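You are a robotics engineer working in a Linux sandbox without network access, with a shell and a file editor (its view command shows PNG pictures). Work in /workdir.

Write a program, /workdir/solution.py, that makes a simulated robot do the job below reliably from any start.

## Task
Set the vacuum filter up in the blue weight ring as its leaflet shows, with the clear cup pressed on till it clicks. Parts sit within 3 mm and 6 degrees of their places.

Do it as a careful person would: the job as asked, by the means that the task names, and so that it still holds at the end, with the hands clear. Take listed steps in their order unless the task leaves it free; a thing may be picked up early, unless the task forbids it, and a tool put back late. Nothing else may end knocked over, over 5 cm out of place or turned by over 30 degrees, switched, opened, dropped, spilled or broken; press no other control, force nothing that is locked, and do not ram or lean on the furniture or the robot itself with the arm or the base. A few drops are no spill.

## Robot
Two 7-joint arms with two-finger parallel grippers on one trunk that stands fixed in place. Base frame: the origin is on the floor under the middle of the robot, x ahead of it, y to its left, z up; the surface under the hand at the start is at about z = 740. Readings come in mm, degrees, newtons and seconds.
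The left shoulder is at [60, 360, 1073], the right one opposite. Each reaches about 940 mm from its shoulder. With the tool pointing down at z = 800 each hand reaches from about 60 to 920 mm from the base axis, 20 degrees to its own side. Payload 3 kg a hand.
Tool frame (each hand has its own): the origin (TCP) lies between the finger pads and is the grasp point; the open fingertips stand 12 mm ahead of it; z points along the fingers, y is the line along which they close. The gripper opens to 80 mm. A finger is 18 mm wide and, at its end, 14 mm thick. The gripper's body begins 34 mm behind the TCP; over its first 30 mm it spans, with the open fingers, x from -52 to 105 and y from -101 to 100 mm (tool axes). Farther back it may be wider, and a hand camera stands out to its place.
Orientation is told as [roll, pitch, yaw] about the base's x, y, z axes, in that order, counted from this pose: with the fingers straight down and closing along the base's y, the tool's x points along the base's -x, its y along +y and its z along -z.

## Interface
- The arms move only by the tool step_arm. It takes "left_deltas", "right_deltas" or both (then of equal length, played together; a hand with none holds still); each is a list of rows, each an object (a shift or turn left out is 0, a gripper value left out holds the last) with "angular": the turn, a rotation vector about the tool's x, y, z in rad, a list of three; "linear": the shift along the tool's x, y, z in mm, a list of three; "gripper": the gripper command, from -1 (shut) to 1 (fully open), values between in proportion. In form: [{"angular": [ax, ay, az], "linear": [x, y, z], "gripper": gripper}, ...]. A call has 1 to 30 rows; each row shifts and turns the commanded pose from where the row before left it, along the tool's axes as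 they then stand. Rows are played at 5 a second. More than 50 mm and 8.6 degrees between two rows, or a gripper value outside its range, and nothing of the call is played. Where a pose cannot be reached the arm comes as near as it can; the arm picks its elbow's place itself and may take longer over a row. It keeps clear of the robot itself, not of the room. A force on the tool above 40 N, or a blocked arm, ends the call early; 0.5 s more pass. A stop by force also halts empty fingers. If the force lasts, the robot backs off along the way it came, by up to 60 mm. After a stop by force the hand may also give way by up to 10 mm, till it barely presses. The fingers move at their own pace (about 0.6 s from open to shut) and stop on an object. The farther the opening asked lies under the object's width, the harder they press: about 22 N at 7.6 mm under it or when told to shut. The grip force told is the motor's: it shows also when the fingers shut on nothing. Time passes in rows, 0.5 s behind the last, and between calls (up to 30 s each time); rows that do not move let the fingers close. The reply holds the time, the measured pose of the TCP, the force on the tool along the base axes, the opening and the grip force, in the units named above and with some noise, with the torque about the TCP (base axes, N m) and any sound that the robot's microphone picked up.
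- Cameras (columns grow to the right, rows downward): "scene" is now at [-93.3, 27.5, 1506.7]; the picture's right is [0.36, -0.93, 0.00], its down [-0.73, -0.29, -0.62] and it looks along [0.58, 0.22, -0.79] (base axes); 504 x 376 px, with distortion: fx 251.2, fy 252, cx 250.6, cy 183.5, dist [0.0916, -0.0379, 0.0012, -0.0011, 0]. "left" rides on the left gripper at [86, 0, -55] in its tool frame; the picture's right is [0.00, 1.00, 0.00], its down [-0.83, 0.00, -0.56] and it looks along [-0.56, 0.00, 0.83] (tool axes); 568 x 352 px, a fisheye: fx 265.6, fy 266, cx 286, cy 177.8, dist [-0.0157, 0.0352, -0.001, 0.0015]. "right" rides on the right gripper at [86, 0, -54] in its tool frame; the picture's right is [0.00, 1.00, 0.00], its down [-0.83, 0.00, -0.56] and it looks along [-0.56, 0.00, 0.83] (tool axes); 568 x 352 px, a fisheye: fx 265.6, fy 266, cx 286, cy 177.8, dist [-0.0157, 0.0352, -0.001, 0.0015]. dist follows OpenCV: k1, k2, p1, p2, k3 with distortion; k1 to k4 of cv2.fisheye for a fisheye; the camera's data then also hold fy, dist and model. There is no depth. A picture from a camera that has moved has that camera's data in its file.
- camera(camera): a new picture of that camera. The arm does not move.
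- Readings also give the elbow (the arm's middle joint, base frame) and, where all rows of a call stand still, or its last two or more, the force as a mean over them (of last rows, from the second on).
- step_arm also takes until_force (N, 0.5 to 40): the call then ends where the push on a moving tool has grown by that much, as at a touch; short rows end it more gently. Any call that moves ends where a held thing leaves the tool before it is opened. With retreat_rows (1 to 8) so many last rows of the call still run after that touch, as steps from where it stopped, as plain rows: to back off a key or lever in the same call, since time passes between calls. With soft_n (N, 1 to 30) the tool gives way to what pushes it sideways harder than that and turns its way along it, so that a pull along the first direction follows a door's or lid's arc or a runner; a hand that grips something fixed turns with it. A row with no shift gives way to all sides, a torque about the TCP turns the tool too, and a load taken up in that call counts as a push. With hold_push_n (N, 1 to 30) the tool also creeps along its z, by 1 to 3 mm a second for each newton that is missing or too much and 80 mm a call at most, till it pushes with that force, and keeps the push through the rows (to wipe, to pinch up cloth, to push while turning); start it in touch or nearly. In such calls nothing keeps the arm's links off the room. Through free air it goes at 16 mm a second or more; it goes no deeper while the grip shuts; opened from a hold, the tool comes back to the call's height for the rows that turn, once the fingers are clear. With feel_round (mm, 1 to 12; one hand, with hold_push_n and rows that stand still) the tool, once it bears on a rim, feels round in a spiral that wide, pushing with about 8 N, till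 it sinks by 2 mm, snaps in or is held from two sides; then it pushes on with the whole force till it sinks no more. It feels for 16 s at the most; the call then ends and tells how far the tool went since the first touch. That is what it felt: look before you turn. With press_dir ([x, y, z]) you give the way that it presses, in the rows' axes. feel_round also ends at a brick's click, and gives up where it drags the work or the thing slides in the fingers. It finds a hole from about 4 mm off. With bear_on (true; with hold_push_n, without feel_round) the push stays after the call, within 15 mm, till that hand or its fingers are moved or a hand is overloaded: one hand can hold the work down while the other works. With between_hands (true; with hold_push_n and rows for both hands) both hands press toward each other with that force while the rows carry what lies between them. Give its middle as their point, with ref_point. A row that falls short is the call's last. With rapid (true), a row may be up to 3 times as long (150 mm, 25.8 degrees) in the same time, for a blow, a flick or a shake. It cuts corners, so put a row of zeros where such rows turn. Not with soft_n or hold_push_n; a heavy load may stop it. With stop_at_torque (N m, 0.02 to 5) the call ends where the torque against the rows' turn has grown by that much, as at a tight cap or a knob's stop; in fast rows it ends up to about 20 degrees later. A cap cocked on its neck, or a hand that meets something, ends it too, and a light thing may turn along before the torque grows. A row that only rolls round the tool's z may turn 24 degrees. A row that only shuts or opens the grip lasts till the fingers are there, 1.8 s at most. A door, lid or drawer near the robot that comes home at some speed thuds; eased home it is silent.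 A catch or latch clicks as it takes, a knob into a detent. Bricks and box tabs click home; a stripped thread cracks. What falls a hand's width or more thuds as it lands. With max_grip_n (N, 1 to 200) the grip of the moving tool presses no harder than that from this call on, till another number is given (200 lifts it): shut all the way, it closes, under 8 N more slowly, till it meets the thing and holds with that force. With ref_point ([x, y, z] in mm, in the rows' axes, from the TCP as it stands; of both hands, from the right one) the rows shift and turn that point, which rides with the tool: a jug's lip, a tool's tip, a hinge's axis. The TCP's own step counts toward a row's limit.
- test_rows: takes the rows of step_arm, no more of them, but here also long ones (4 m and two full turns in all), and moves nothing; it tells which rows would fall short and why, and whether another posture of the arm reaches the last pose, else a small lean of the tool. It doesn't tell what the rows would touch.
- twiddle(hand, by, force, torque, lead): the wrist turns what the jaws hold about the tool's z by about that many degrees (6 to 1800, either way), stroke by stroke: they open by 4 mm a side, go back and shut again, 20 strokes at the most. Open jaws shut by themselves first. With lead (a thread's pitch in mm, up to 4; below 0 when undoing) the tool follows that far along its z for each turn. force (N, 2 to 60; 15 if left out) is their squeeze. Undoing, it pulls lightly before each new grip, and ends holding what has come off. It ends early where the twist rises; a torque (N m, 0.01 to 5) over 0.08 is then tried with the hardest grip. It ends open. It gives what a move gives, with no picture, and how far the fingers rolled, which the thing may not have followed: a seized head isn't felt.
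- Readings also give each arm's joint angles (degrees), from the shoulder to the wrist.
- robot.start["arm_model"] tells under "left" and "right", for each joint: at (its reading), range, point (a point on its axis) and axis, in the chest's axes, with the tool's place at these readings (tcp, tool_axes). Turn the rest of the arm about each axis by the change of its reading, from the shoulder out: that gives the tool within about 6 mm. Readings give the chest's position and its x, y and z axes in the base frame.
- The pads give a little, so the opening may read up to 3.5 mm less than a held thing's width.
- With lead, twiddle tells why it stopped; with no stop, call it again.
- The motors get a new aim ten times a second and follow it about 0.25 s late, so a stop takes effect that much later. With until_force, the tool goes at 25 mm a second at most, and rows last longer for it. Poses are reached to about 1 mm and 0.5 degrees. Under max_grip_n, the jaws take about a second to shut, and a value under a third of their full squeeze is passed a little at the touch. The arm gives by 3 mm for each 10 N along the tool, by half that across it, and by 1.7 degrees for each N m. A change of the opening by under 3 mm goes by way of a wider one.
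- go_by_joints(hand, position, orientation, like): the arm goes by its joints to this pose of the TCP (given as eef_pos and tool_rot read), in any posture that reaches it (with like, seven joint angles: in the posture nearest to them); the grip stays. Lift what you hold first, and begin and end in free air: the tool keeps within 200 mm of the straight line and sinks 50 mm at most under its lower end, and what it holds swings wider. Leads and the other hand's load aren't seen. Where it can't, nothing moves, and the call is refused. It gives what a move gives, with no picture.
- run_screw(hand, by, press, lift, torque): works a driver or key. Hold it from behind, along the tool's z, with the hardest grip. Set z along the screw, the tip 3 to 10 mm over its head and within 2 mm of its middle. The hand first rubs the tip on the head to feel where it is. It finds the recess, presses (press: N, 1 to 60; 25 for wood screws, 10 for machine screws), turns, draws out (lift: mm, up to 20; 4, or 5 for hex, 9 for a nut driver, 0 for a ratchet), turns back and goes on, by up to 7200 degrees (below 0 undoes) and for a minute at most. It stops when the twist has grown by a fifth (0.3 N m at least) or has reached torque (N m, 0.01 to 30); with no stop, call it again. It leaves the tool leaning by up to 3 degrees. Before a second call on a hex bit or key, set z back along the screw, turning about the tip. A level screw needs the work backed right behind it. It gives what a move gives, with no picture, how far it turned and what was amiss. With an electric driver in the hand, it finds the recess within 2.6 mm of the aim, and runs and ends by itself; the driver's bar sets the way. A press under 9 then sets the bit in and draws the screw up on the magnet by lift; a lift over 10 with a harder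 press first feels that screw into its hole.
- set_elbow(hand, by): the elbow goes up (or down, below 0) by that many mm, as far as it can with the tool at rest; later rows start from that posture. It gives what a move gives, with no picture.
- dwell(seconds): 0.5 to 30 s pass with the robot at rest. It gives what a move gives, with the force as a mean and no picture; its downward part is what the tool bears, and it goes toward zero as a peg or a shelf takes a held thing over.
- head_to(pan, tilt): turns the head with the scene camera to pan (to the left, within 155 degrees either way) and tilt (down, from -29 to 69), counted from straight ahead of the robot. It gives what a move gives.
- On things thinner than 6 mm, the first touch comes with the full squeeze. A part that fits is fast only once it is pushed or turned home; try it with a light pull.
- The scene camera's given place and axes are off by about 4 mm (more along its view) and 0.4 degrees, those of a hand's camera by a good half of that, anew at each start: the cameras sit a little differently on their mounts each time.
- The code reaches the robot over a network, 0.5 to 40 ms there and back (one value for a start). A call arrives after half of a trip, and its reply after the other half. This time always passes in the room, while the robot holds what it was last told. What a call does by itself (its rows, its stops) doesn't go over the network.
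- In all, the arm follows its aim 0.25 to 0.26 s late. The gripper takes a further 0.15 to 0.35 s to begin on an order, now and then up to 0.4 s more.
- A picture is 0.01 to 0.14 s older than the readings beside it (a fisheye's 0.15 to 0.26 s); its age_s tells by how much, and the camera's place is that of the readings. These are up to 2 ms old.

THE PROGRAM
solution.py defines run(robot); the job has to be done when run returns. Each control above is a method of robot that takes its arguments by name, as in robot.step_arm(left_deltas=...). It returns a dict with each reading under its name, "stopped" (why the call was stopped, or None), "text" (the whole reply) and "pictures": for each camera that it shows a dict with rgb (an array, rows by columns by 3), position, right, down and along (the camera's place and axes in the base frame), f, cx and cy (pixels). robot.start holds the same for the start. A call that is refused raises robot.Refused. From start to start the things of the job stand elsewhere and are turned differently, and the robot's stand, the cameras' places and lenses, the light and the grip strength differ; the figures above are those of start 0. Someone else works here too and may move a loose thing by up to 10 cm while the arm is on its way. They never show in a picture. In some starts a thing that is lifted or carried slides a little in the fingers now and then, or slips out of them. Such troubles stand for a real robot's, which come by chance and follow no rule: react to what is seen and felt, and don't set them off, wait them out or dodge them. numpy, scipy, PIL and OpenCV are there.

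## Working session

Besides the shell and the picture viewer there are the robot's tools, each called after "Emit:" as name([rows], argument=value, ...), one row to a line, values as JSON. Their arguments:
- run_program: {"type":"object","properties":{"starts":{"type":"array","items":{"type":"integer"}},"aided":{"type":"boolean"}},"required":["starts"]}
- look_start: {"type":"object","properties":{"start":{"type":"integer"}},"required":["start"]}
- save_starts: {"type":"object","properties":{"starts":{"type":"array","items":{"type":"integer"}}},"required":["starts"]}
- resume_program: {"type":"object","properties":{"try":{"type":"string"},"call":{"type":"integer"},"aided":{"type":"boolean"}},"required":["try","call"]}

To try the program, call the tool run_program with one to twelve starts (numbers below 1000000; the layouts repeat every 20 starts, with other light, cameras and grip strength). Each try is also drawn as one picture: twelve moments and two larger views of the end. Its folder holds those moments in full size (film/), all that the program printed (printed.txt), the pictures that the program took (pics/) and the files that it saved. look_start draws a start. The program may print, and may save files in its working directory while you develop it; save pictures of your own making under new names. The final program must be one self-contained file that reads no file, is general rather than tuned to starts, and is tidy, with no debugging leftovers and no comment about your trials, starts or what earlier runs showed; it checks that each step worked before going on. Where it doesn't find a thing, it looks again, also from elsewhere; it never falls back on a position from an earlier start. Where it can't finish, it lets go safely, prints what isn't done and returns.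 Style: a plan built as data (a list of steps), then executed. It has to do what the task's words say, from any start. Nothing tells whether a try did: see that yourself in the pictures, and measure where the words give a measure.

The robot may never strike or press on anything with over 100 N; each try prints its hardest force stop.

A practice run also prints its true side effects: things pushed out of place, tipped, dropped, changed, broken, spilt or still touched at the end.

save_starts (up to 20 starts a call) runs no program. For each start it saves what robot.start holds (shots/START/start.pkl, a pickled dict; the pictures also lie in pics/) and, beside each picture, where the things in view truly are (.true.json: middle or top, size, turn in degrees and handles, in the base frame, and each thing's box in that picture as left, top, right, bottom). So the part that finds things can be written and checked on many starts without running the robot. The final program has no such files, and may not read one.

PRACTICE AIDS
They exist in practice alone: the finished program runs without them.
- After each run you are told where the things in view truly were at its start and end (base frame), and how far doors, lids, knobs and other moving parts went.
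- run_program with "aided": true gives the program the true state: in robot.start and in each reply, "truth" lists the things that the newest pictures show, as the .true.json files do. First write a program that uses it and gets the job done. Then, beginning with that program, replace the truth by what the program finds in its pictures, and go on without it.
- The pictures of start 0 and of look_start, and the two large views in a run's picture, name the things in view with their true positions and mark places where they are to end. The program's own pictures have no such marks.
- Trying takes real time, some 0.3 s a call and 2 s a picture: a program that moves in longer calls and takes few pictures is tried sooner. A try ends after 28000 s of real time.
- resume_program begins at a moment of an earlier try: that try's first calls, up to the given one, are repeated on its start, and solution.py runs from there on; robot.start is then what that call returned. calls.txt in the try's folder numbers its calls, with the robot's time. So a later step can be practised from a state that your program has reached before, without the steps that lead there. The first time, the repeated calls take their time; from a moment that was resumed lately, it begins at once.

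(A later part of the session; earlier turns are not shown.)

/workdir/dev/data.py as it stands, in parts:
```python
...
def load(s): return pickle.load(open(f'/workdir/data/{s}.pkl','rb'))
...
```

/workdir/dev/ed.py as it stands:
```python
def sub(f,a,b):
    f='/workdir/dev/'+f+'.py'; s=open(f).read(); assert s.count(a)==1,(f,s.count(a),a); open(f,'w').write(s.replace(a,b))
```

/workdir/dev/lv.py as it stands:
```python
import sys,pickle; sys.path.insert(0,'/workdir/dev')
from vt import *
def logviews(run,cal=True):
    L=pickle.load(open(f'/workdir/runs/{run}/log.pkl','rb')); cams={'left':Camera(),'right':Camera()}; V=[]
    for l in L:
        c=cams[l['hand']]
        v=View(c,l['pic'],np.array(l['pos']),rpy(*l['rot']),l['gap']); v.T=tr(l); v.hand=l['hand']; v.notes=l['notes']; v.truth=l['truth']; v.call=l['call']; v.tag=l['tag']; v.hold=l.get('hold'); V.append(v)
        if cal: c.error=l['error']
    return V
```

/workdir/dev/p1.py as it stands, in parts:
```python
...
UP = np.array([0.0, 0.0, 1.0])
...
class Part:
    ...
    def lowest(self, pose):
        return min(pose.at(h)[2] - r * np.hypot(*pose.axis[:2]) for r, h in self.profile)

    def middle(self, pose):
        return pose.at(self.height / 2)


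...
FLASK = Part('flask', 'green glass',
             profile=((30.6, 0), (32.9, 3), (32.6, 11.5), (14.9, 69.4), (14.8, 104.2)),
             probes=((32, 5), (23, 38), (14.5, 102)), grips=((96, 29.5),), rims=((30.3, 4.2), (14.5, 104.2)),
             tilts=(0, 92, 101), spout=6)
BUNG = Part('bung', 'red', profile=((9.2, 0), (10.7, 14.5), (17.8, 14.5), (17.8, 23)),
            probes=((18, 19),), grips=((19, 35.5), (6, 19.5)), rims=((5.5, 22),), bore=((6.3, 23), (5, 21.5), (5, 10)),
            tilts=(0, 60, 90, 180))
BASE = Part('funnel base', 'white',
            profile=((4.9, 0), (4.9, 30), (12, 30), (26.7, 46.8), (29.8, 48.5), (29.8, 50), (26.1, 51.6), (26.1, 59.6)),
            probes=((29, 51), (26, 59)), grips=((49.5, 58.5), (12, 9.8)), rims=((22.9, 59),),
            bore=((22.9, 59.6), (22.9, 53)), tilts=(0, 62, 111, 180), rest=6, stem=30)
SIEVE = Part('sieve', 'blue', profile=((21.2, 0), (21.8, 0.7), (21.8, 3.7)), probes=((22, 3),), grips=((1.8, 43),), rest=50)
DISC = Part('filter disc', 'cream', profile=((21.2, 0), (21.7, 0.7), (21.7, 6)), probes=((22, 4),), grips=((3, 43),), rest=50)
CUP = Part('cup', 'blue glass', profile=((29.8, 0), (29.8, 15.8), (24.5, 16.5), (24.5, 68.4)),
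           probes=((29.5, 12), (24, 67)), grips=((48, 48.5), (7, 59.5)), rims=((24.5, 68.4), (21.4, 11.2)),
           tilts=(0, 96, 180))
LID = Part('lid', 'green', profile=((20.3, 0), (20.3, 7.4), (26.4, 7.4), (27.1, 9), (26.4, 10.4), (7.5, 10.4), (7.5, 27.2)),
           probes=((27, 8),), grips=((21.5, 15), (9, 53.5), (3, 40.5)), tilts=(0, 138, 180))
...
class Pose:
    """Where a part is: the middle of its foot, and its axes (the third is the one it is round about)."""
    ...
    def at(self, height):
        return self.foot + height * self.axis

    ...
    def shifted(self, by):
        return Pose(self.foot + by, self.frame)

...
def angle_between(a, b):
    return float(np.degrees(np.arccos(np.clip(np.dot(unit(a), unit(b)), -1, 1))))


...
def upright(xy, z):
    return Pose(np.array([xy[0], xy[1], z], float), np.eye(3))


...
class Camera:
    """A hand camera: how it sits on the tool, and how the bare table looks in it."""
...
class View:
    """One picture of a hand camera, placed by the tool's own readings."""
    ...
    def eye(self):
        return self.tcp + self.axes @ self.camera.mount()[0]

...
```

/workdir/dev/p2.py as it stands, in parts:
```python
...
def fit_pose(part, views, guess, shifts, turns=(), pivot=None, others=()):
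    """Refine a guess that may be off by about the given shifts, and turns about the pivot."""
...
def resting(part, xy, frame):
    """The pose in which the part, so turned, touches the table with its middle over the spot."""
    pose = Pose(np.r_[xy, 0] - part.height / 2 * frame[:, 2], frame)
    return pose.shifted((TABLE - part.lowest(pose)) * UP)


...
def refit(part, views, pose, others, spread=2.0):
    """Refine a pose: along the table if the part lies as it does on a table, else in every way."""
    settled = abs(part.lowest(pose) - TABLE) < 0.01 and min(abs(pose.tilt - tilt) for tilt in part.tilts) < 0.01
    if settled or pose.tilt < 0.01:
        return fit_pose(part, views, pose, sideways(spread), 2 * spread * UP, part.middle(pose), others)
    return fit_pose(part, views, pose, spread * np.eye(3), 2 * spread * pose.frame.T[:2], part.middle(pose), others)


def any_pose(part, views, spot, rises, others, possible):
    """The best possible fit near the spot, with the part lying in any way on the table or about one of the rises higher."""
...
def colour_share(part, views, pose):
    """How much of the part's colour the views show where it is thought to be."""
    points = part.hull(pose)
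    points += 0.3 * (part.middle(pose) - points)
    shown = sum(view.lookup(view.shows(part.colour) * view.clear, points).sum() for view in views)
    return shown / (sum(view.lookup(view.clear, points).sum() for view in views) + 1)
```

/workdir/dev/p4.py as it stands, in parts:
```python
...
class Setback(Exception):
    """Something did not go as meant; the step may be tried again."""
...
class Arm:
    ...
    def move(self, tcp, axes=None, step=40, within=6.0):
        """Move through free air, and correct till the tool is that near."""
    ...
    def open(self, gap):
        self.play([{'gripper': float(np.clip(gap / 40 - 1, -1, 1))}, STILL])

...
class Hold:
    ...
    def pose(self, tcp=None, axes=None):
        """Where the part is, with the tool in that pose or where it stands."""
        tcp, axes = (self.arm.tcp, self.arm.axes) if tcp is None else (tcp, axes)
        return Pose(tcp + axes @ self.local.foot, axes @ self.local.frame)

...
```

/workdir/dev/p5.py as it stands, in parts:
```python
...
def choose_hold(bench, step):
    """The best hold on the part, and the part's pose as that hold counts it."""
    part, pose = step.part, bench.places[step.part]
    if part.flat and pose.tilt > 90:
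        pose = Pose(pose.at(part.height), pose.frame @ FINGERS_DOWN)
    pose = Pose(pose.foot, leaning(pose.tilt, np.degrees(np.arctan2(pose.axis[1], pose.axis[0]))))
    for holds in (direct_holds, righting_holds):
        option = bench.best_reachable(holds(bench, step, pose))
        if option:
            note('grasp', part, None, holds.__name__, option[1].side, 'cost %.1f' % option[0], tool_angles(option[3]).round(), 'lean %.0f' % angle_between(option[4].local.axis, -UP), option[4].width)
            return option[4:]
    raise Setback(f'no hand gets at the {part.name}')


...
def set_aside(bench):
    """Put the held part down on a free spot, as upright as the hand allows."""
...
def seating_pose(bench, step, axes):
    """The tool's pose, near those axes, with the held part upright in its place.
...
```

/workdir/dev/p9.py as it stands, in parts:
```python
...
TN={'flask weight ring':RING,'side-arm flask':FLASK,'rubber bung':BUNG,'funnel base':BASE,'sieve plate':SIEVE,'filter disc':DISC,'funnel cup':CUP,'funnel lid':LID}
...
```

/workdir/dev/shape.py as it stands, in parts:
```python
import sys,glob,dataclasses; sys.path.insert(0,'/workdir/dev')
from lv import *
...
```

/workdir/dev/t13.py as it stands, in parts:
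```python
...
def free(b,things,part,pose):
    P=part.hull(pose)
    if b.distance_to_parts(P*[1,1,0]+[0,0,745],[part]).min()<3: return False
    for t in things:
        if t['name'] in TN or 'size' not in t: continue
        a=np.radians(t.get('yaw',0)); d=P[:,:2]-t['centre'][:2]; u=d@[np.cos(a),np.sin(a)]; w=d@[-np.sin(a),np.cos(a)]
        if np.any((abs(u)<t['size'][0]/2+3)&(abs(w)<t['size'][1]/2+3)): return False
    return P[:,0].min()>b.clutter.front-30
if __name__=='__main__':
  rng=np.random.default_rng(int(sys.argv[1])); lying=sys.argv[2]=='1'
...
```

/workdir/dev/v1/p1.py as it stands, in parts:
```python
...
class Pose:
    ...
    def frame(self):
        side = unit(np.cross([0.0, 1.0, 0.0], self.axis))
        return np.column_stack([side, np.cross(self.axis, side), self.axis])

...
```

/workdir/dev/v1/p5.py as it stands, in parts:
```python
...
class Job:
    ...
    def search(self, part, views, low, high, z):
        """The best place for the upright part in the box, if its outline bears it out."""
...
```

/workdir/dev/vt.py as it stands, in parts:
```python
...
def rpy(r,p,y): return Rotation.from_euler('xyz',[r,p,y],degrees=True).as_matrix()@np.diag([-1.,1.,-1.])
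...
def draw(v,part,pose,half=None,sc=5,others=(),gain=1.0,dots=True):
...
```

View /workdir/x.png

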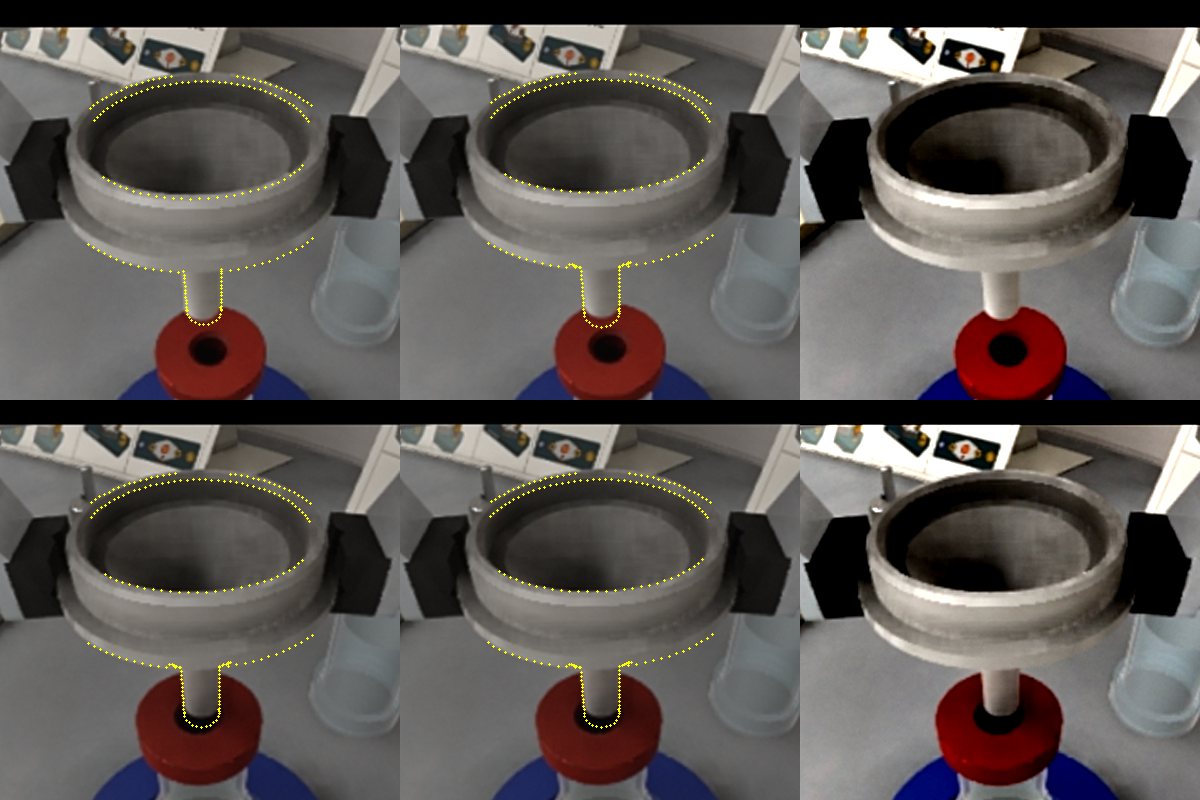

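```bash
cd /workdir && grep -B1 -h USED runs/0*/notes.txt | grep -v '^--' | cut -c1-200 | head -50; echo; python3 - <<'E'
import glob,re,numpy as np,collections
R=collections.defaultdict(list)
for f in sorted(glob.glob('/workdir/runs/0*/notes.txt')):
    L=open(f).read().split('\n')
    for a,b in zip(L,L[1:]):
        if ' slid ' in a and ' free ' in b and 'holderr' in a:
            v=lambda s,k:np.array(re.search(k+r' \[([^\]]*)\]',s).group(1).split(),float)
            name=a[19:30].strip()
            R[name].append(np.r_[v(a,' err'),v(b,' err'),v(b,' by'),float(re.search(r'sup (\S+)/',b).group(1))-float(re.search(r'sup (\S+)/',a).group(1)),float(re.search(r' tilt (\S+)',b).group(1)),float(re.search(r'ttilt (\S+)',b).group(1))])
np.set_printoptions(precision=2,suppress=True,linewidth=200)
for k,r in R.items():
    r=np.array(r); print(k,len(r),'slid xy',np.percentile(np.hypot(*r[:,:2].T),[50,90,100]),'free xy',np.percentile(np.hypot(*r[:,3:5].T),[50,90,100]),'by',np.percentile(np.hypot(*r[:,6:8].T),[50,90,100]),'dsup',np.percentile(r[:,9],[50,90,100]),'ftilt',np.percentile(r[:,10],[50,90,100]),'ttilt',np.percentile(r[:,11],[50,90,100]))
E
```

```text
  93 v18  slid     flask       sup 0.41/345 foot [513.7 -54.7 786.5] tilt 0.3 err [-0.6  1.1  0.6] ttilt 0 holderr [-0.6  1.1  0.6] by [0. 0. 0.]
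  93 v18  free     flask       sup 0.73/349 foot [514.2 -55.3 786.9] tilt 0.2 err [-0.4  0.3  1. ] ttilt 0 by [ 0.5 -0.6  0.4] USED
 169 v26  slid     funnel base sup 0.57/164 foot [514.8 -53.8 883.8] tilt 0.2 err [-0.2  0.  -0.4] ttilt 0 holderr [-0.2  0.  -0.6] by [0.  0.  0.2]
 169 v26  free     funnel base sup 0.77/174 foot [513.2 -55.4 884.5] tilt 1.4 err [-1.1 -1.1  0.3] ttilt 0 by [-1.6 -1.6  0.7] USED
 145 v24  slid     funnel base sup 0.50/181 foot [441.2  97.8 879.5] tilt 0.1 err [-0.7  0.8  0.3] ttilt 3 holderr [-0.7  0.8  2.9] by [ 0.   0.  -2.6]
 145 v24  free     funnel base sup 0.75/188 foot [444.7  96.1 878. ] tilt 3.2 err [ 1.4  0.2 -1.2] ttilt 3 by [ 3.4 -1.7 -1.4] USED
 134 v24  slid     funnel base sup 0.58/188 foot [507.  156.3 882.8] tilt 0.1 err [-0.   0.2 -0.4] ttilt 0 holderr [-0.   0.2 -0.3] by [ 0.   0.  -0.1]
 134 v24  free     funnel base sup 0.75/192 foot [505.4 154.3 883.6] tilt 1.5 err [-1.  -1.2  0.3] ttilt 0 by [-1.6 -1.9  0.8] USED
 146 v24  slid     funnel base sup 0.59/161 foot [410.1 114.4 880. ] tilt 0.1 err [ 0.1  0.4 -0.2] ttilt 0 holderr [ 0.1  0.4 -1.4] by [0.  0.  1.2]
 146 v24  free     funnel base sup 0.80/155 foot [410.5 112.1 878.8] tilt 1.0 err [ 0.5 -1.4 -1.4] ttilt 0 by [ 0.4 -2.4 -1.2] USED
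 147 v24  slid     funnel base sup 0.58/171 foot [506.3 156.8 881. ] tilt 0.4 err [ 0.3 -0.3 -0.2] ttilt 1 holderr [ 0.3 -0.3 -0.1] by [ 0.   0.  -0.1]
 147 v24  free     funnel base sup 0.69/186 foot [504.1 155.7 881.8] tilt 1.5 err [-1.1 -1.1  0.6] ttilt 1 by [-2.1 -1.2  0.8] USED
 155 v26  slid     funnel base sup 0.73/186 foot [507.3 156.6 882.1] tilt 0.2 err [-1.8 -1.4  0.9] ttilt 2 holderr [-1.8 -1.4  1. ] by [ 0.  0. -0.]
 155 v26  free     funnel base sup 0.72/187 foot [507.1 156.5 882.2] tilt 0.1 err [-2.  -1.5  1. ] ttilt 2 by [-0.2 -0.1  0. ] USED
 162 v27  slid     funnel base sup 0.70/188 foot [507.8 156.8 861.5] tilt 0.1 err [-1.3 -1.2  0.3] ttilt 2 holderr [-1.3 -1.2  0.3] by [0. 0. 0.]
 162 v27  free     funnel base sup 0.70/186 foot [507.9 156.6 861.5] tilt 0.2 err [-1.2 -1.3  0.3] ttilt 2 by [ 0.1 -0.1  0. ] USED
 165 v28  slid     funnel base sup 0.73/186 foot [507.8 156.7 881. ] tilt 0.2 err [-1.3 -1.2  0.8] ttilt 2 holderr [-1.3 -1.2  0.8] by [ 0.  0. -0.]
 165 v28  free     funnel base sup 0.72/189 foot [507.6 156.8 881. ] tilt 0.1 err [-1.4 -1.2  0.8] ttilt 2 by [-0.2  0.   0. ] USED
 172 v29  slid     funnel base sup 0.69/188 foot [508.1 156.6 861.8] tilt 0.1 err [-1.9 -1.4  0.6] ttilt 2 holderr [-1.9 -1.4  0.6] by [0. 0. 0.]
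 172 v29  free     funnel base sup 0.71/187 foot [508.  156.3 862. ] tilt 0.2 err [-2.1 -1.6  0.8] ttilt 2 by [-0.1 -0.3  0.1] USED

flask 19 slid xy [0.85 1.37 1.52] free xy [0.72 1.67 3.92] by [0.78 1.83 5.03] dsup [0.07 0.24 0.32] ftilt [0.5  1.12 3.1 ] ttilt [0. 0. 1.]
bung 17 slid xy [0.51 0.87 1.14] free xy [0.64 1.17 1.65] by [0.71 0.96 1.3 ] dsup [0.03 0.09 0.14] ftilt [0.4  1.84 2.1 ] ttilt [0. 1. 1.]
funnel base 22 slid xy [0.51 2.1  2.36] free xy [1.56 2.48 2.64] by [1.88 3.08 3.8 ] dsup [0.09 0.21 0.34] ftilt [0.95 1.79 3.2 ] ttilt [0. 2. 3.]
sieve 16 slid xy [0.46 0.86 1.39] free xy [0.6  1.17 1.58] by [0.31 0.66 0.76] dsup [0.01 0.05 0.1 ] ftilt [0.55 0.85 1.  ] ttilt [0. 1. 1.]
filter disc 16 slid xy [0.5  0.81 0.98] free xy [0.61 1.08 1.39] by [0.43 0.88 1.12] dsup [0.01 0.05 0.09] ftilt [0.5 0.7 0.7] ttilt [0. 1. 1.]
cup 13 slid xy [0.45 0.81 0.85] free xy [0.61 1.19 2.53] by [0.36 0.68 1.02] dsup [0.03 0.08 0.26] ftilt [1.3 1.8 4. ] ttilt [0. 0. 0.]
lid 13 slid xy [0.64 0.89 1.22] free xy [0.71 0.99 1.08] by [0.54 0.79 0.85] dsup [0.08 0.14 0.14] ftilt [1.  2.1 3. ] ttilt [0.  0.8 1. ]
```

```bash
cd /workdir/dev && cat shape.py | head -40; cat > t14.py <<'E'
import sys,glob,re; sys.path.insert(0,'/workdir/dev')
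from lv import *
# residuals of each model circle in the in-hand views, by sector
name=sys.argv[1]; part=[p for p in TN.values() if p.name==name][0]
S=[]
for f in sorted(glob.glob('/workdir/runs/0*/log.pkl')):
    run=f.split('/')[3]
    L=pickle.load(open(f,'rb')); 
    for l in L:
        ns=[n for n in l.get('notes',[]) if n[0]=='slid' and n[1]==name]
        if ns and l.get('table') is not None:
            t=[q for q in l['truth'] if TN.get(q['name']) is part]
            if t and t[0]['tilt']==0:
                c=Camera(); c.error=l['error']; c.table_rgb=l['table']
                v=View(c,l['pic'],np.array(l['pos']),rpy(*l['rot']),l['gap']); n=ns[0]
                S.append((run,v,Pose(*n[4]),Pose(n[2],n[3])))
            break
print(len(S)); pickle.dump([(r,v.camera.error,v.camera.table_rgb,v.lens,v.tcp,v.axes,v.gap,(h.foot,h.frame),(s.foot,s.frame)) for r,v,h,s in S],open('/tmp/held_%s.pkl'%name.replace(' ','_'),'wb'))
E
python3 t14.py 'funnel base'
```

```text
import sys,glob,dataclasses; sys.path.insert(0,'/workdir/dev')
from lv import *
G={p.name:[] for p in TN.values()}
for run in sorted(glob.glob('/workdir/runs/01[45]_*')):
    run=run.split('/')[-1]
    if run[-2:] in ('41','43','51','54','55','48'): continue
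    for v in logviews(run):
        for n in v.notes:
            if n[0]=='over': G[n[1]].append(([v],Pose(*n[4]),0.7))
            if n[0]=='look': G[n[1]].append(([v],Pose(n[2],n[3]),0.15))
for run in ('016_start12','016_start4'):
    V=logviews(run)
    for tn,p in TN.items():
        C=[v for v in V if v.tag=='close '+p.name]
        if not C: continue
        t=[q for q in C[0].truth if q['name']==tn][0]
        if t['tilt'] in (0,180):
            inv=t['tilt']==180
            g=Pose(np.r_[C[0].T[p],740+p.height*inv],UP*(1-2*inv)); G[p.name]+=[(C,fit_pose(p,C,g,sideways(1)).pose,0.15)]*2
def refine(part):
    verts=np.array(part.profile+part.rims,float); v0=verts.copy(); n=len(part.profile)
    groups=[[V,pose,sz] for V,pose,sz in G[part.name]]; D=np.zeros((len(groups),3))
    for it,width in enumerate((4,3,2,2,1.5)):
        p=dataclasses.replace(part,profile=tuple(map(tuple,verts[:n])),rims=tuple(map(tuple,verts[n:])))
        A=[];b=[];W=[]
        for gi,(V,pose,sz) in enumerate(groups):
            pose=Pose(pose.foot+D[gi],pose.axis); F=pose.frame()
            for v in V:
                P,T=edge_points(p,pose,v,())
                if len(P)<5: continue
                px=lambda Q:v.project(pose.foot+Q@F.T)
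                uv=px(P); N=unit(px(P+0.1*T)-uv)[:,::-1]*[1,-1]
                off=np.arange(-width,width+.01,.25); S=edge_strength(v,uv,N,off); pk=S.argmax(1)
                rh=np.c_[np.hypot(P[:,0],P[:,1]),P[:,2]]; w=np.zeros((len(P),len(verts)))
                d=np.linalg.norm(rh[:,None]-verts,axis=-1)
                for i in range(len(P)):
                    if d[i].min()<1e-6: w[i,d[i].argmin()]=1
                    else:
                        k=np.argmin([d[i,k]+d[i,k+1]-np.linalg.norm(verts[k]-verts[k+1]) for k in range(n-1)]); t=d[i,k]/(d[i,k]+d[i,k+1]); w[i,k]=1-t; w[i,k+1]=t
                gr=np.sum((px(P+0.1*unit(P*[1,1,0]))-uv)*N,1)*10; gh=np.sum((px(P+[0,0,.1])-uv)*N,1)*10
14
```

```bash
cd /workdir/dev && cat > t15.py <<'E'
import sys; sys.path.insert(0,'/workdir/dev')
from lv import *
name=sys.argv[1]; part=[p for p in TN.values() if p.name==name][0]
S=pickle.load(open('/tmp/held_%s.pkl'%name.replace(' ','_'),'rb')); ims=[]
for r,err,tab,lens,tcp,axes,gap,h,s in S[:12]:
    c=Camera(); c.error=err; c.table_rgb=tab; v=View(c,lens,tcp,axes,gap); pose=Pose(*s)
    f=fit_pose(part,[v],pose,[2*axes[:,0],.7*axes[:,1],2*axes[:,2]],[4*axes[:,1],1.5*axes[:,0]],tcp)
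    f0=fit_pose(part,[v],pose,[.01*UP])
    print(r,'lean %.0f'%angle_between(-axes[:,2],UP),'sup %.2f -> %.2f'%(f0.support,f.support),(f.pose.foot-pose.foot)@axes,(f.pose.at(55)-pose.at(55))@axes,err)
    ims.append(draw(v,part,pose,half=85))
while len(ims)%4: ims.append(ims[0]*0)
cv2.imwrite('/workdir/x.png',np.vstack([np.hstack(ims[i:i+4]) for i in range(0,len(ims),4)])[...,::-1])
E
python3 t15.py 'funnel base'
```

```text
019_start41 lean 1 sup 0.58 -> 0.77 [ 2.18 -0.59 -0.68] [ 0.71 -0.48 -0.66] [-4.68  0.5   1.05  0.12  0.39  0.26]
019_start43 lean 0 sup 0.72 -> 0.81 [-1.89 -0.29  0.75] [-1.19  0.26  0.77] [ 2.65  1.68 -4.19 -0.02  0.02 -0.02]
020_start48 lean 10 sup 0.59 -> 0.78 [-0.73 -0.35  1.01] [-0.93 -0.26  0.98] [-2.66  0.12 -0.5  -0.23  0.15  0.11]
020_start51 lean 1 sup 0.69 -> 0.78 [-2.03  0.31  0.95] [-1.12  0.01  0.95] [ 0.71 -0.39 -4.73  0.23  0.1   0.07]
020_start54 lean 10 sup 0.46 -> 0.79 [-1.1   0.83  0.72] [-0.7   0.89  0.79] [ 1.45 -3.03 -4.03 -0.11  0.05  0.1 ]
020_start55 lean 0 sup 0.61 -> 0.66 [ 1.77  0.34 -0.39] [ 0.66  0.27 -0.38] [-0.04 -0.16 -2.96 -0.08  0.1   0.07]
020_start58 lean 0 sup 0.71 -> 0.78 [-1.53 -0.38  0.61] [-0.92 -0.09  0.62] [-0.2  -1.22 -1.81  0.04 -0.04 -0.01]
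021_start60 lean 0 sup 0.58 -> 0.75 [ 2.46 -0.46 -0.77] [ 0.96 -0.59 -0.75] [-0.37 -4.37 -2.43  0.05  0.11  0.15]
021_start63 lean 0 sup 0.62 -> 0.77 [-1.47  0.42  0.63] [-0.89  0.43  0.63] [-1.45 -0.17 -2.82  0.17  0.02  0.03]
021_start66 lean 0 sup 0.66 -> 0.80 [-1.42  0.75  0.54] [-0.68  0.34  0.55] [-3.44  1.97 -0.34 -0.12  0.2   0.1 ]
021_start71 lean 0 sup 0.59 -> 0.80 [-2.38 -0.45  1.18] [-1.45 -0.15  1.19] [ 0.35 -1.6  -0.91 -0.01  0.12  0.13]
023_start60 lean 0 sup 0.70 -> 0.72 [ 2.53 -0.2  -0.84] [ 0.96  0.04 -0.81] [-0.23 -3.8  -2.43  0.03  0.05  0.1 ]
```

View /workdir/x.png

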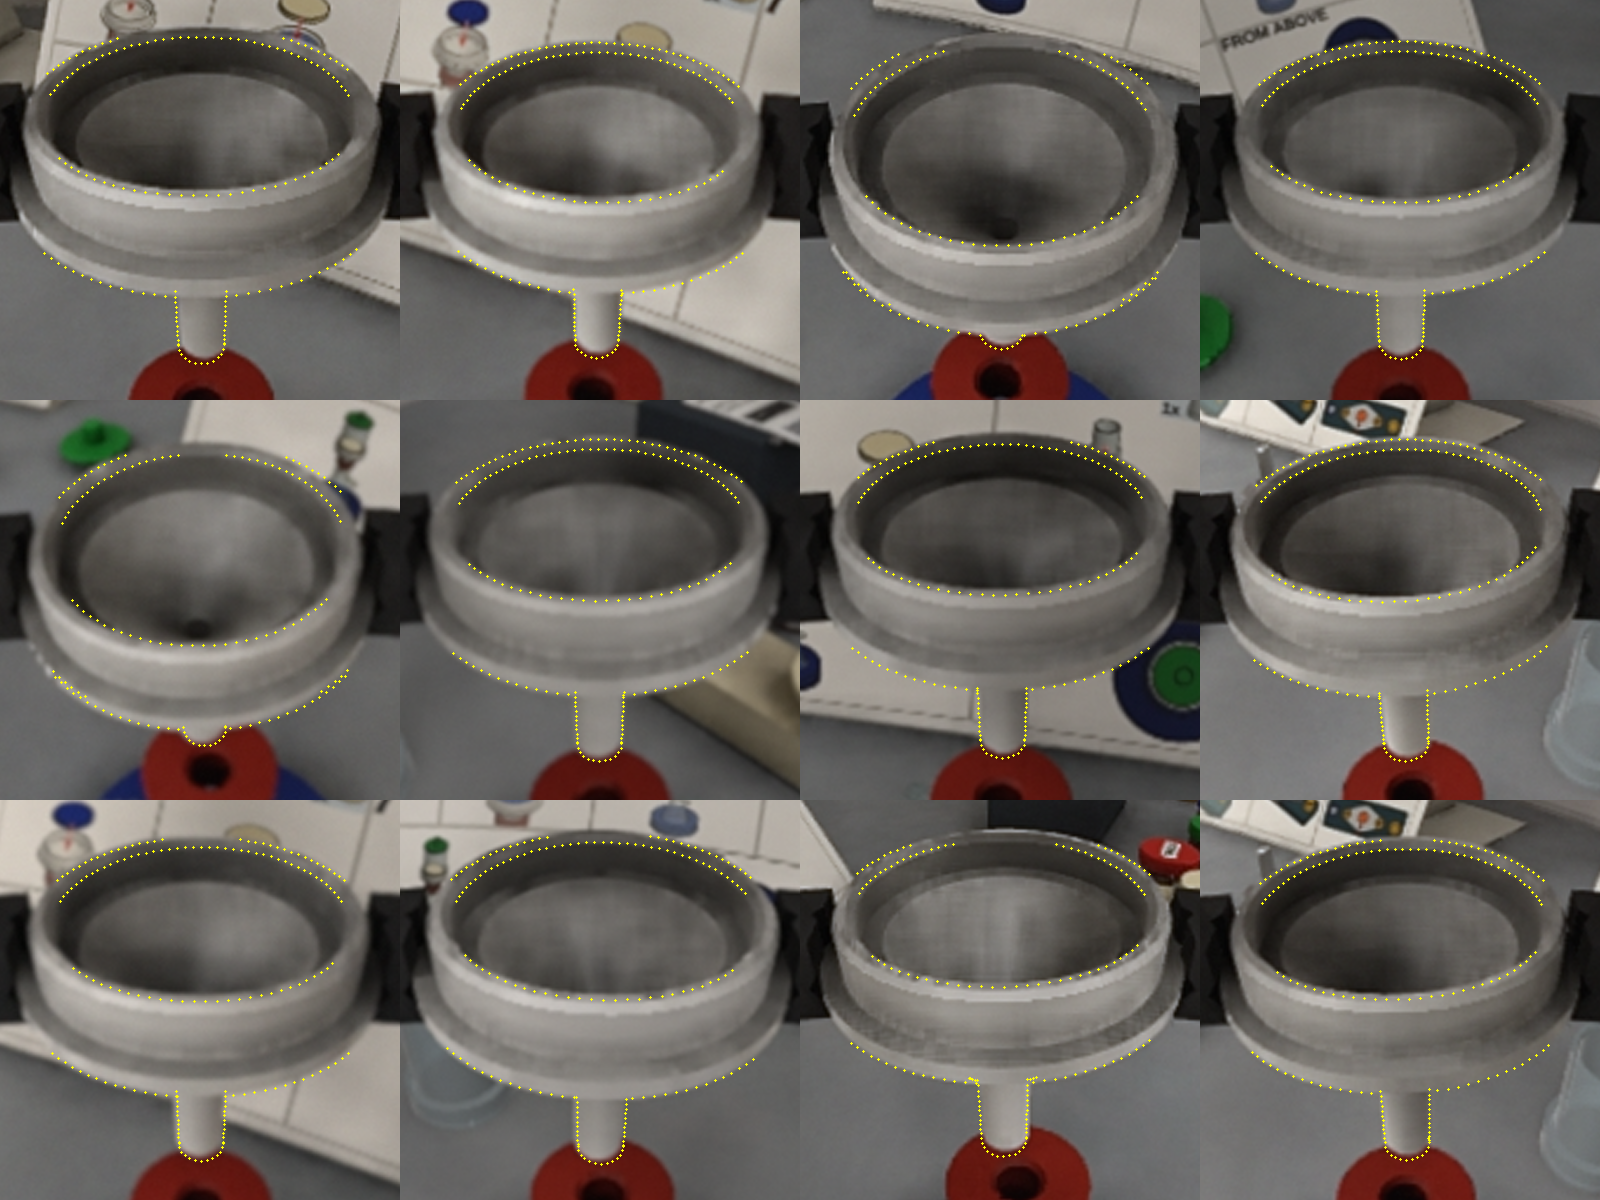

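```bash
cd /workdir/dev && cat > t15.py <<'E'
import sys,glob; sys.path.insert(0,'/workdir/dev')
from lv import *
name=sys.argv[1]; part0=[p for p in TN.values() if p.name==name][0]
S=pickle.load(open('/tmp/held_%s.pkl'%name.replace(' ','_'),'rb')); 
variants={'old':part0}
if part0 is BASE:
    variants['chamfer']=replace(part0,profile=((3.7,0),(4.9,1.5))+part0.profile[1:])
    variants['chamfer+ledge']=replace(variants['chamfer'],rims=part0.rims+((19,53),))
for vn,part in variants.items():
  for sx in (2,0.5,0.01):
    R=[]
    for r,err,tab,lens,tcp,axes,gap,h,s in S:
        c=Camera(); c.error=err; c.table_rgb=tab; v=View(c,lens,tcp,axes,gap); pose=Pose(*h)
        sl=fit_pose(part,[v],pose.shifted(-3*UP),[3.5*UP])
        f=fit_pose(part,[v],sl.pose,[sx*axes[:,0],.7*axes[:,1],2*axes[:,2]],[4*axes[:,1],1.5*axes[:,0]],tcp)
        R.append(np.r_[(f.pose.foot-sl.pose.foot)@axes,sl.support,f.support])
    R=np.array(R); print(vn,sx,'mean',R.mean(0),'sd',R.std(0),'x',R[:,0].round(1))
E
python3 t15.py 'funnel base'; grep -l 'ttilt 3 by \[ 3.4' ../runs/*/notes.txt
```

```text
old 2 mean [0.2  0.01 0.14 0.63 0.76] sd [2.1  0.45 0.79 0.07 0.04] x [ 2.2 -1.9 -0.7 -2.  -1.1  1.8 -1.5  2.5 -1.5 -1.4 -2.4  2.5  3.2  3.2]
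old 0.5 mean [0.11 0.01 0.18 0.63 0.76] sd [1.5  0.44 0.56 0.07 0.04] x [ 1.8 -1.   0.1 -1.7  0.  -0.9 -0.4  1.7 -1.1 -1.2 -2.   1.9  2.1  2.3]
old 0.01 mean [0.75 0.03 0.03 0.63 0.74] sd [0.26 0.47 0.22 0.07 0.04] x [0.8 0.6 1.3 0.6 0.7 0.5 0.8 0.7 0.6 0.1 1.  0.9 0.8 1. ]
chamfer 2 mean [-0.24  0.03  0.29  0.68  0.79] sd [0.39 0.47 0.29 0.07 0.03] x [-0.2 -0.5 -0.9 -0.4  0.1  0.4 -0.1 -0.1 -0.2  0.  -1.1 -0.4 -0.3  0.2]
chamfer 0.5 mean [0.01 0.03 0.19 0.68 0.78] sd [0.68 0.47 0.33 0.07 0.04] x [-0.1 -0.4 -0.7 -0.2  0.2  0.3 -0.1  0.  -0.   0.  -0.9 -0.3  2.2  0.1]
chamfer 0.01 mean [0.41 0.02 0.04 0.68 0.78] sd [0.31 0.46 0.17 0.07 0.04] x [0.4 0.4 1.2 0.2 0.5 0.4 0.3 0.2 0.4 0.1 1.  0.5 0.1 0.1]
chamfer+ledge 2 mean [ 0.32  0.03 -0.1   0.67  0.75] sd [0.44 0.48 0.27 0.08 0.03] x [ 0.1 -0.2 -0.6  0.2  0.6  1.   0.3  0.5  0.6  0.5 -0.4  0.3  0.7  0.8]
chamfer+ledge 0.5 mean [ 0.29  0.03 -0.1   0.67  0.75] sd [0.38 0.47 0.21 0.08 0.03] x [ 0.1 -0.1 -0.5  0.2  0.6  0.8  0.2  0.5  0.7  0.4 -0.3  0.3  0.6  0.6]
chamfer+ledge 0.01 mean [0.2  0.04 0.03 0.67 0.75] sd [0.16 0.47 0.13 0.08 0.03] x [ 0.1  0.2  0.1  0.1  0.3  0.2  0.4  0.3  0.6  0.  -0.   0.3  0.2  0.2]
../runs/020_start59/notes.txt
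```

```bash
cd /workdir/dev && for n in flask bung cup lid 'filter disc' sieve; do python3 t14.py "$n"; done; cat > t16.py <<'E'
import sys,glob; sys.path.insert(0,'/workdir/dev')
from lv import *
def load(name):
    out=[]
    for r,err,tab,lens,tcp,axes,gap,h,s in pickle.load(open('/tmp/held_%s.pkl'%name.replace(' ','_'),'rb')):
        c=Camera(); c.error=err; c.table_rgb=tab; out.append((View(c,lens,tcp,axes,gap),Pose(*h),Pose(*s)))
    return out
def ev(part,S,sx=1):
    R=[]
    for v,pose,_ in S:
        axes=v.axes
        sl=fit_pose(part,[v],pose.shifted(-3*UP),[3.5*UP])
        f=fit_pose(part,[v],sl.pose,[sx*axes[:,0],.7*axes[:,1],2*axes[:,2]],[4*axes[:,1],1.5*axes[:,0]],v.tcp)
        R.append(np.r_[(f.pose.foot-sl.pose.foot)@axes,sl.support,f.support,angle_between(f.pose.axis,pose.axis)])
    R=np.array(R); return 'mean %s sd %s x %s'%(R.mean(0),R.std(0),R[:,0].round(1))
if __name__=='__main__':
    S=load('funnel base'); b=replace(BASE,profile=((3.7,0),(4.9,1.5))+BASE.profile[1:])
    for r in (18.2,18.6,19,19.4,19.8): print(r,ev(replace(b,rims=b.rims+((r,53),)),S))
    for p in (FLASK,BUNG,CUP,LID,DISC,SIEVE):
        S=load(p.name)
        for sx in (2,1): print(p.name,sx,ev(p,S,sx))
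    ims=[]
    for p,h in ((FLASK,110),(BUNG,70),(CUP,100),(LID,80)):
        ims.append(np.hstack([draw(v,p,s,half=h,gain=2 if 'glass' in p.colour else 1) for v,_,s in load(p.name)[:4]]))
    cv2.imwrite('/workdir/x.png',np.vstack(ims)[...,::-1])
E
python3 t16.py
```

```text
16
14
13
11
12
11
18.2 mean [ 0.16  0.02 -0.05  0.55  0.63  0.31] sd [0.7  0.46 0.97 0.04 0.04 0.13] x [-0.1 -0.4 -0.9 -0.2  0.   1.5 -0.1  0.3 -0.   0.  -0.1 -0.4  1.3  1.4]
18.6 mean [ 0.38  0.04 -0.12  0.6   0.66  0.34] sd [0.5  0.48 0.61 0.05 0.05 0.14] x [-0.1 -0.3  0.1  0.3  0.3  1.3 -0.   0.4  0.3  0.5  0.2 -0.2  1.2  1.2]
19 mean [ 0.32  0.03 -0.11  0.67  0.75  0.35] sd [0.44 0.47 0.26 0.08 0.03 0.13] x [ 0.1 -0.1 -0.6  0.2  0.7  1.   0.2  0.5  0.7  0.5 -0.4  0.3  0.7  0.7]
19.4 mean [-0.19  0.02  0.19  0.7   0.8   0.28] sd [0.4  0.46 0.23 0.09 0.03 0.11] x [-0.2 -0.4 -1.1 -0.2  0.1  0.5 -0.1  0.1 -0.2  0.  -1.  -0.2 -0.2 -0.1]
19.8 mean [-0.34  0.04  0.26  0.69  0.78  0.27] sd [0.35 0.46 0.19 0.07 0.03 0.14] x [-0.4 -0.6 -0.9 -0.5 -0.   0.3 -0.3 -0.1 -0.3 -0.  -1.1 -0.5 -0.3 -0.2]
flask 2 mean [ 0.91  0.12 -0.76  0.63  0.72  0.69] sd [1.09 0.4  0.29 0.1  0.08 0.7 ] x [-0.   1.2  0.5  0.5  0.8  4.9  0.4  1.1  0.4  1.1  0.3  0.5  0.6  1.2  0.4  0.8]
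flask 1 mean [ 0.68  0.06 -0.76  0.63  0.73  0.42] sd [0.36 0.34 0.25 0.1  0.03 0.3 ] x [-0.   1.1  0.5  0.5  0.8  0.9  0.4  1.   0.2  1.1  0.3  0.8  1.   1.2  0.4  0.7]
bung 2 mean [-0.64 -0.04  0.33  0.9   0.94  0.51] sd [0.26 0.18 0.19 0.05 0.04 0.58] x [-0.5 -0.9 -0.5 -0.3 -0.3 -0.8 -0.6 -0.8 -0.8 -1.  -0.9 -0.1 -0.9 -0.6]
bung 1 mean [-0.57 -0.04  0.29  0.9   0.94  0.48] sd [0.24 0.18 0.16 0.05 0.04 0.56] x [-0.4 -0.8 -0.4 -0.3 -0.3 -0.7 -0.6 -0.6 -0.8 -0.9 -0.8 -0.1 -0.8 -0.5]
cup 2 mean [ 0.28 -0.02  0.29  0.54  0.59  1.34] sd [0.23 0.28 0.76 0.08 0.03 0.94] x [ 0.4 -0.1  0.5  0.2  0.6  0.4  0.7  0.2  0.1  0.2 -0.   0.1  0.3]
cup 1 mean [ 0.27 -0.04 -0.    0.54  0.59  0.9 ] sd [0.29 0.27 0.4  0.08 0.03 0.58] x [ 0.4 -0.1  0.5  0.3  0.7  0.7  0.7 -0.1  0.1  0.2 -0.   0.2  0.1]
lid 2 mean [ 0.24  0.13 -0.94  0.88  0.97  1.23] sd [0.48 0.24 0.55 0.04 0.02 0.8 ] x [ 0.7 -0.6 -0.5 -0.3  0.4  0.6  0.8  0.7  0.4  0.1  0.3]
lid 1 mean [ 0.18  0.12 -0.86  0.88  0.97  1.2 ] sd [0.49 0.24 0.51 0.04 0.02 0.88] x [ 0.8 -0.6 -0.7 -0.2  0.4  0.5  0.7  0.7  0.3 -0.1  0.3]
filter disc 2 mean [-0.53 -0.04  0.38  0.94  0.97  0.48] sd [0.26 0.18 0.22 0.04 0.03 0.2 ] x [-0.5 -0.4 -0.3 -0.5 -0.9 -0.2 -1.1 -0.7 -0.7 -0.4 -0.2 -0.4]
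filter disc 1 mean [-0.32 -0.05  0.24  0.94  0.97  0.45] sd [0.14 0.17 0.13 0.04 0.03 0.21] x [-0.3 -0.3 -0.3 -0.3 -0.5 -0.3 -0.7 -0.4 -0.3 -0.2 -0.1 -0.3]
sieve 2 mean [ 0.03  0.02 -0.02  0.99  1.    0.37] sd [0.29 0.16 0.21 0.   0.   0.21] x [ 0.1 -0.5  0.2  0.1 -0.2 -0.3  0.2  0.4  0.4 -0.2  0.2]
sieve 1 mean [ 0.03  0.01 -0.01  0.99  1.    0.38] sd [0.16 0.16 0.12 0.   0.01 0.17] x [ 0.1 -0.3  0.1  0.  -0.1 -0.2  0.1  0.3  0.2 -0.   0.1]
```

```bash
cd /workdir/dev && python3 - <<'E'
from ed import sub
sub('p1',"""            profile=((4.9, 0), (4.9, 30), (12, 30), (26.7, 46.8), (29.8, 48.5), (29.8, 50), (26.1, 51.6), (26.1, 59.6)),
            probes=((29, 51), (26, 59)), grips=((49.5, 58.5), (12, 9.8)), rims=((22.9, 59),),
            bore=((22.9, 59.6), (22.9, 53)), tilts=(0, 62, 111, 180), rest=6, stem=30)""",
"""            profile=((3.7, 0), (4.9, 1.5), (4.9, 30), (12, 30), (26.7, 46.8), (29.8, 48.5), (29.8, 50), (26.1, 51.6),
                     (26.1, 59.6)),
            probes=((29, 51), (26, 59)), grips=((49.5, 58.5), (12, 9.8)), rims=((22.9, 59), (19.5, 53)),
            bore=((22.9, 59.6), (22.9, 53)), tilts=(62, 111, 180), rest=6, stem=30)""")
sub('p1',"tilts: tuple = (0,)  # at which it comes to rest on a table","tilts: tuple = (0,)  # at which it comes to rest on a table, the most upright first")
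sub('p5',"[2 * x, 0.7 * y, 2 * z], [4 * y, 1.5 * x]","[x, 0.7 * y, 2 * z], [4 * y, 1.5 * x]")
sub('p5',"> 2 or angle_between(free.pose.axis, pose.axis) > 3.5","> 1.5 or angle_between(free.pose.axis, pose.axis) > 3")
sub('p5',"poses.append((pose.tilt + drop, pose))","poses.append((abs(pose.tilt - hold.part.tilts[0]) + drop, pose))")
sub('p5',"The most upright pose in which the hand can let go of the part on the table.","The pose in which the hand can let go of the part on the table so that it stays most upright.")
sub('p5',"'white': (0.7, 0.1)","'white': (0.55, 0.1)")
sub('p4',"""    local: Pose

""","""    local: Pose
    failures: int = 0   # how often the part has not gone into its place in this hold

""")
sub('p5',"""def lower_into_place(bench, step, axes, trust):
    \"\"\"Line the part up over its seat and feel it down; return whether it went all the way.\"\"\"""",
"""def lower_into_place(bench, step, axes, trust, nudge):
    \"\"\"Line the part up over its seat, nudged along the line of sight, and feel it down; return whether it went in.\"\"\"""")
sub('p5',"""    tcp, axes = seating_pose(bench, step, axes)
    arm.move(tcp + (entry + 4) * UP, axes, 10, within=0.5)""","""    tcp, axes = seating_pose(bench, step, axes)
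    tcp += nudge * np.cross(axes[:, 1], UP)
    arm.move(tcp + (entry + 4) * UP, axes, 10, within=0.5)""")
sub('p5',"""    if option is None:
        set_aside(bench)
        return
    bench.link.clicks = 0
    for attempt in range(3):
        if lower_into_place(bench, step, option[3], trust=attempt == 0):""","""    if option is None or bench.hold.failures > 1:
        set_aside(bench)
        return
    bench.link.clicks = 0
    for trust, nudge in ((True, 0), (False, 0), (False, 1.7), (False, -1.7)):
        if lower_into_place(bench, step, option[3], trust, nudge):""")
sub('p5',"""    set_aside(bench)
    raise Setback(f'the {step.part.name} does not go into its place')""","""    bench.hold.failures += 1
    raise Setback(f'the {step.part.name} does not go into its place')""")
E
cat > x.py <<'E'
import sys; sys.path.insert(0,'/workdir/dev')
from lv import *
V=logviews('024_start60')
for i,spot in ((60,(410,67)),(86,(410,67)),(49,(417,30)),(69,(770,-517))):
    C=V[i-2:i+1]; t=[q for q in C[-1].truth if q['name']=='funnel base']
    f=any_pose(BASE,C,np.array(spot,float),range(0,57,7),(),lambda q:True)
    print(i,'sup %.2f/%d share %.2f tilt %.1f'%(f.support,f.points,colour_share(BASE,C,f.pose),f.pose.tilt),t and (BASE.middle(f.pose)-t[0]['centre'],t[0]['tilt']))
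    if i==60:
        g=fit_pose(BASE,C,f.pose,2*np.eye(3),3*f.pose.frame.T[:2],BASE.middle(f.pose)); print(g.support,g.pose.tilt,BASE.lowest(g.pose))
        cv2.imwrite('/workdir/x.png',np.vstack([np.hstack([draw(v,BASE,p) for v in C]) for p in (f.pose,g.pose)])[...,::-1])
E
python3 x.py
```

```text
60 sup 0.58/675 share 0.59 tilt 62.0 (array([-0.28, -0.04,  0.61]), 62)
0.6206413783105771 61.67568305136621 740.4938386286335
86 sup 0.56/672 share 0.61 tilt 62.0 (array([-0.24, -0.08,  0.61]), 62)
49 sup 0.82/655 share 0.65 tilt 180.0 (array([ 0.15,  0.35, -0.2 ]), 180)
69 sup 0.47/414 share 0.60 tilt 127.6 (array([ 400.05, -613.37,   21.14]), 62)
```

View /workdir/x.png

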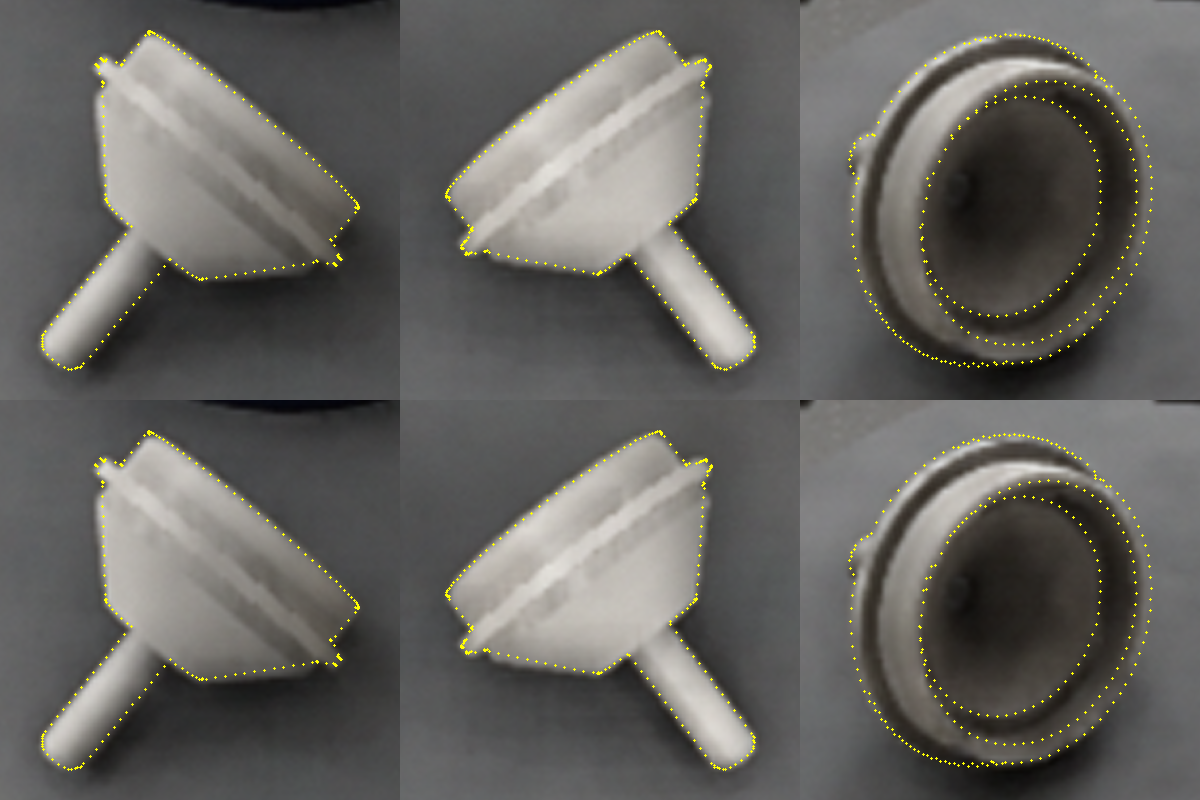

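```bash
cd /workdir/dev && cat > x.py <<'E'
import sys; sys.path.insert(0,'/workdir/dev')
from lv import *
import t16
V=logviews('024_start60'); G=[]
for i in (60,86):
    C=V[i-2:i+1]
    G.append((C,any_pose(BASE,C,np.array((410.,67)),[0],(),lambda q:True).pose))
S=t16.load('funnel base')
for cone in ((26.7,46.8),(26.2,45.4),(26.2,44.6),(26.2,43.8)):
  for st,tip in ((4.9,1.5),(4.7,1.5),(4.7,2.5)):
    b=replace(BASE,profile=((3.7,0),(st,tip),(st,30),(12,30),cone,(26.2,48.3),(29.8,48.5))+BASE.profile[6:])
    F=[refit(b,C,resting(b,b.middle(p)[:2],p.frame),()) for C,p in G]
    print(cone,st,tip,[round(f.support,2) for f in F],t16.ev(b,S)[:110] if cone[1]==44.6 else '')
E
python3 x.py
```

```text
(26.7, 46.8) 4.9 1.5 [0.56, 0.55] 
(26.7, 46.8) 4.7 1.5 [0.57, 0.56] 
(26.7, 46.8) 4.7 2.5 [0.57, 0.55] 
(26.2, 45.4) 4.9 1.5 [0.58, 0.57] 
(26.2, 45.4) 4.7 1.5 [0.59, 0.57] 
(26.2, 45.4) 4.7 2.5 [0.58, 0.56] 
(26.2, 44.6) 4.9 1.5 [0.59, 0.58] mean [-0.27  0.02  0.17  0.69  0.78  0.27] sd [0.38 0.46 0.23 0.09 0.03 0.15] x [-0.3 -0.5 -1.1 -0.3  0.1  0.5
(26.2, 44.6) 4.7 1.5 [0.6, 0.58] mean [-0.01  0.03  0.08  0.69  0.77  0.3 ] sd [0.38 0.45 0.24 0.08 0.03 0.13] x [-0.1 -0.  -0.6 -0.1  0.4  0.8
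(26.2, 44.6) 4.7 2.5 [0.59, 0.58] mean [ 0.35  0.06 -0.04  0.68  0.77  0.47] sd [0.44 0.48 0.24 0.08 0.02 0.19] x [ 0.3  0.3 -0.2  0.2  0.8  1.1
(26.2, 43.8) 4.9 1.5 [0.58, 0.57] 
(26.2, 43.8) 4.7 1.5 [0.59, 0.58] 
(26.2, 43.8) 4.7 2.5 [0.58, 0.58] 
```

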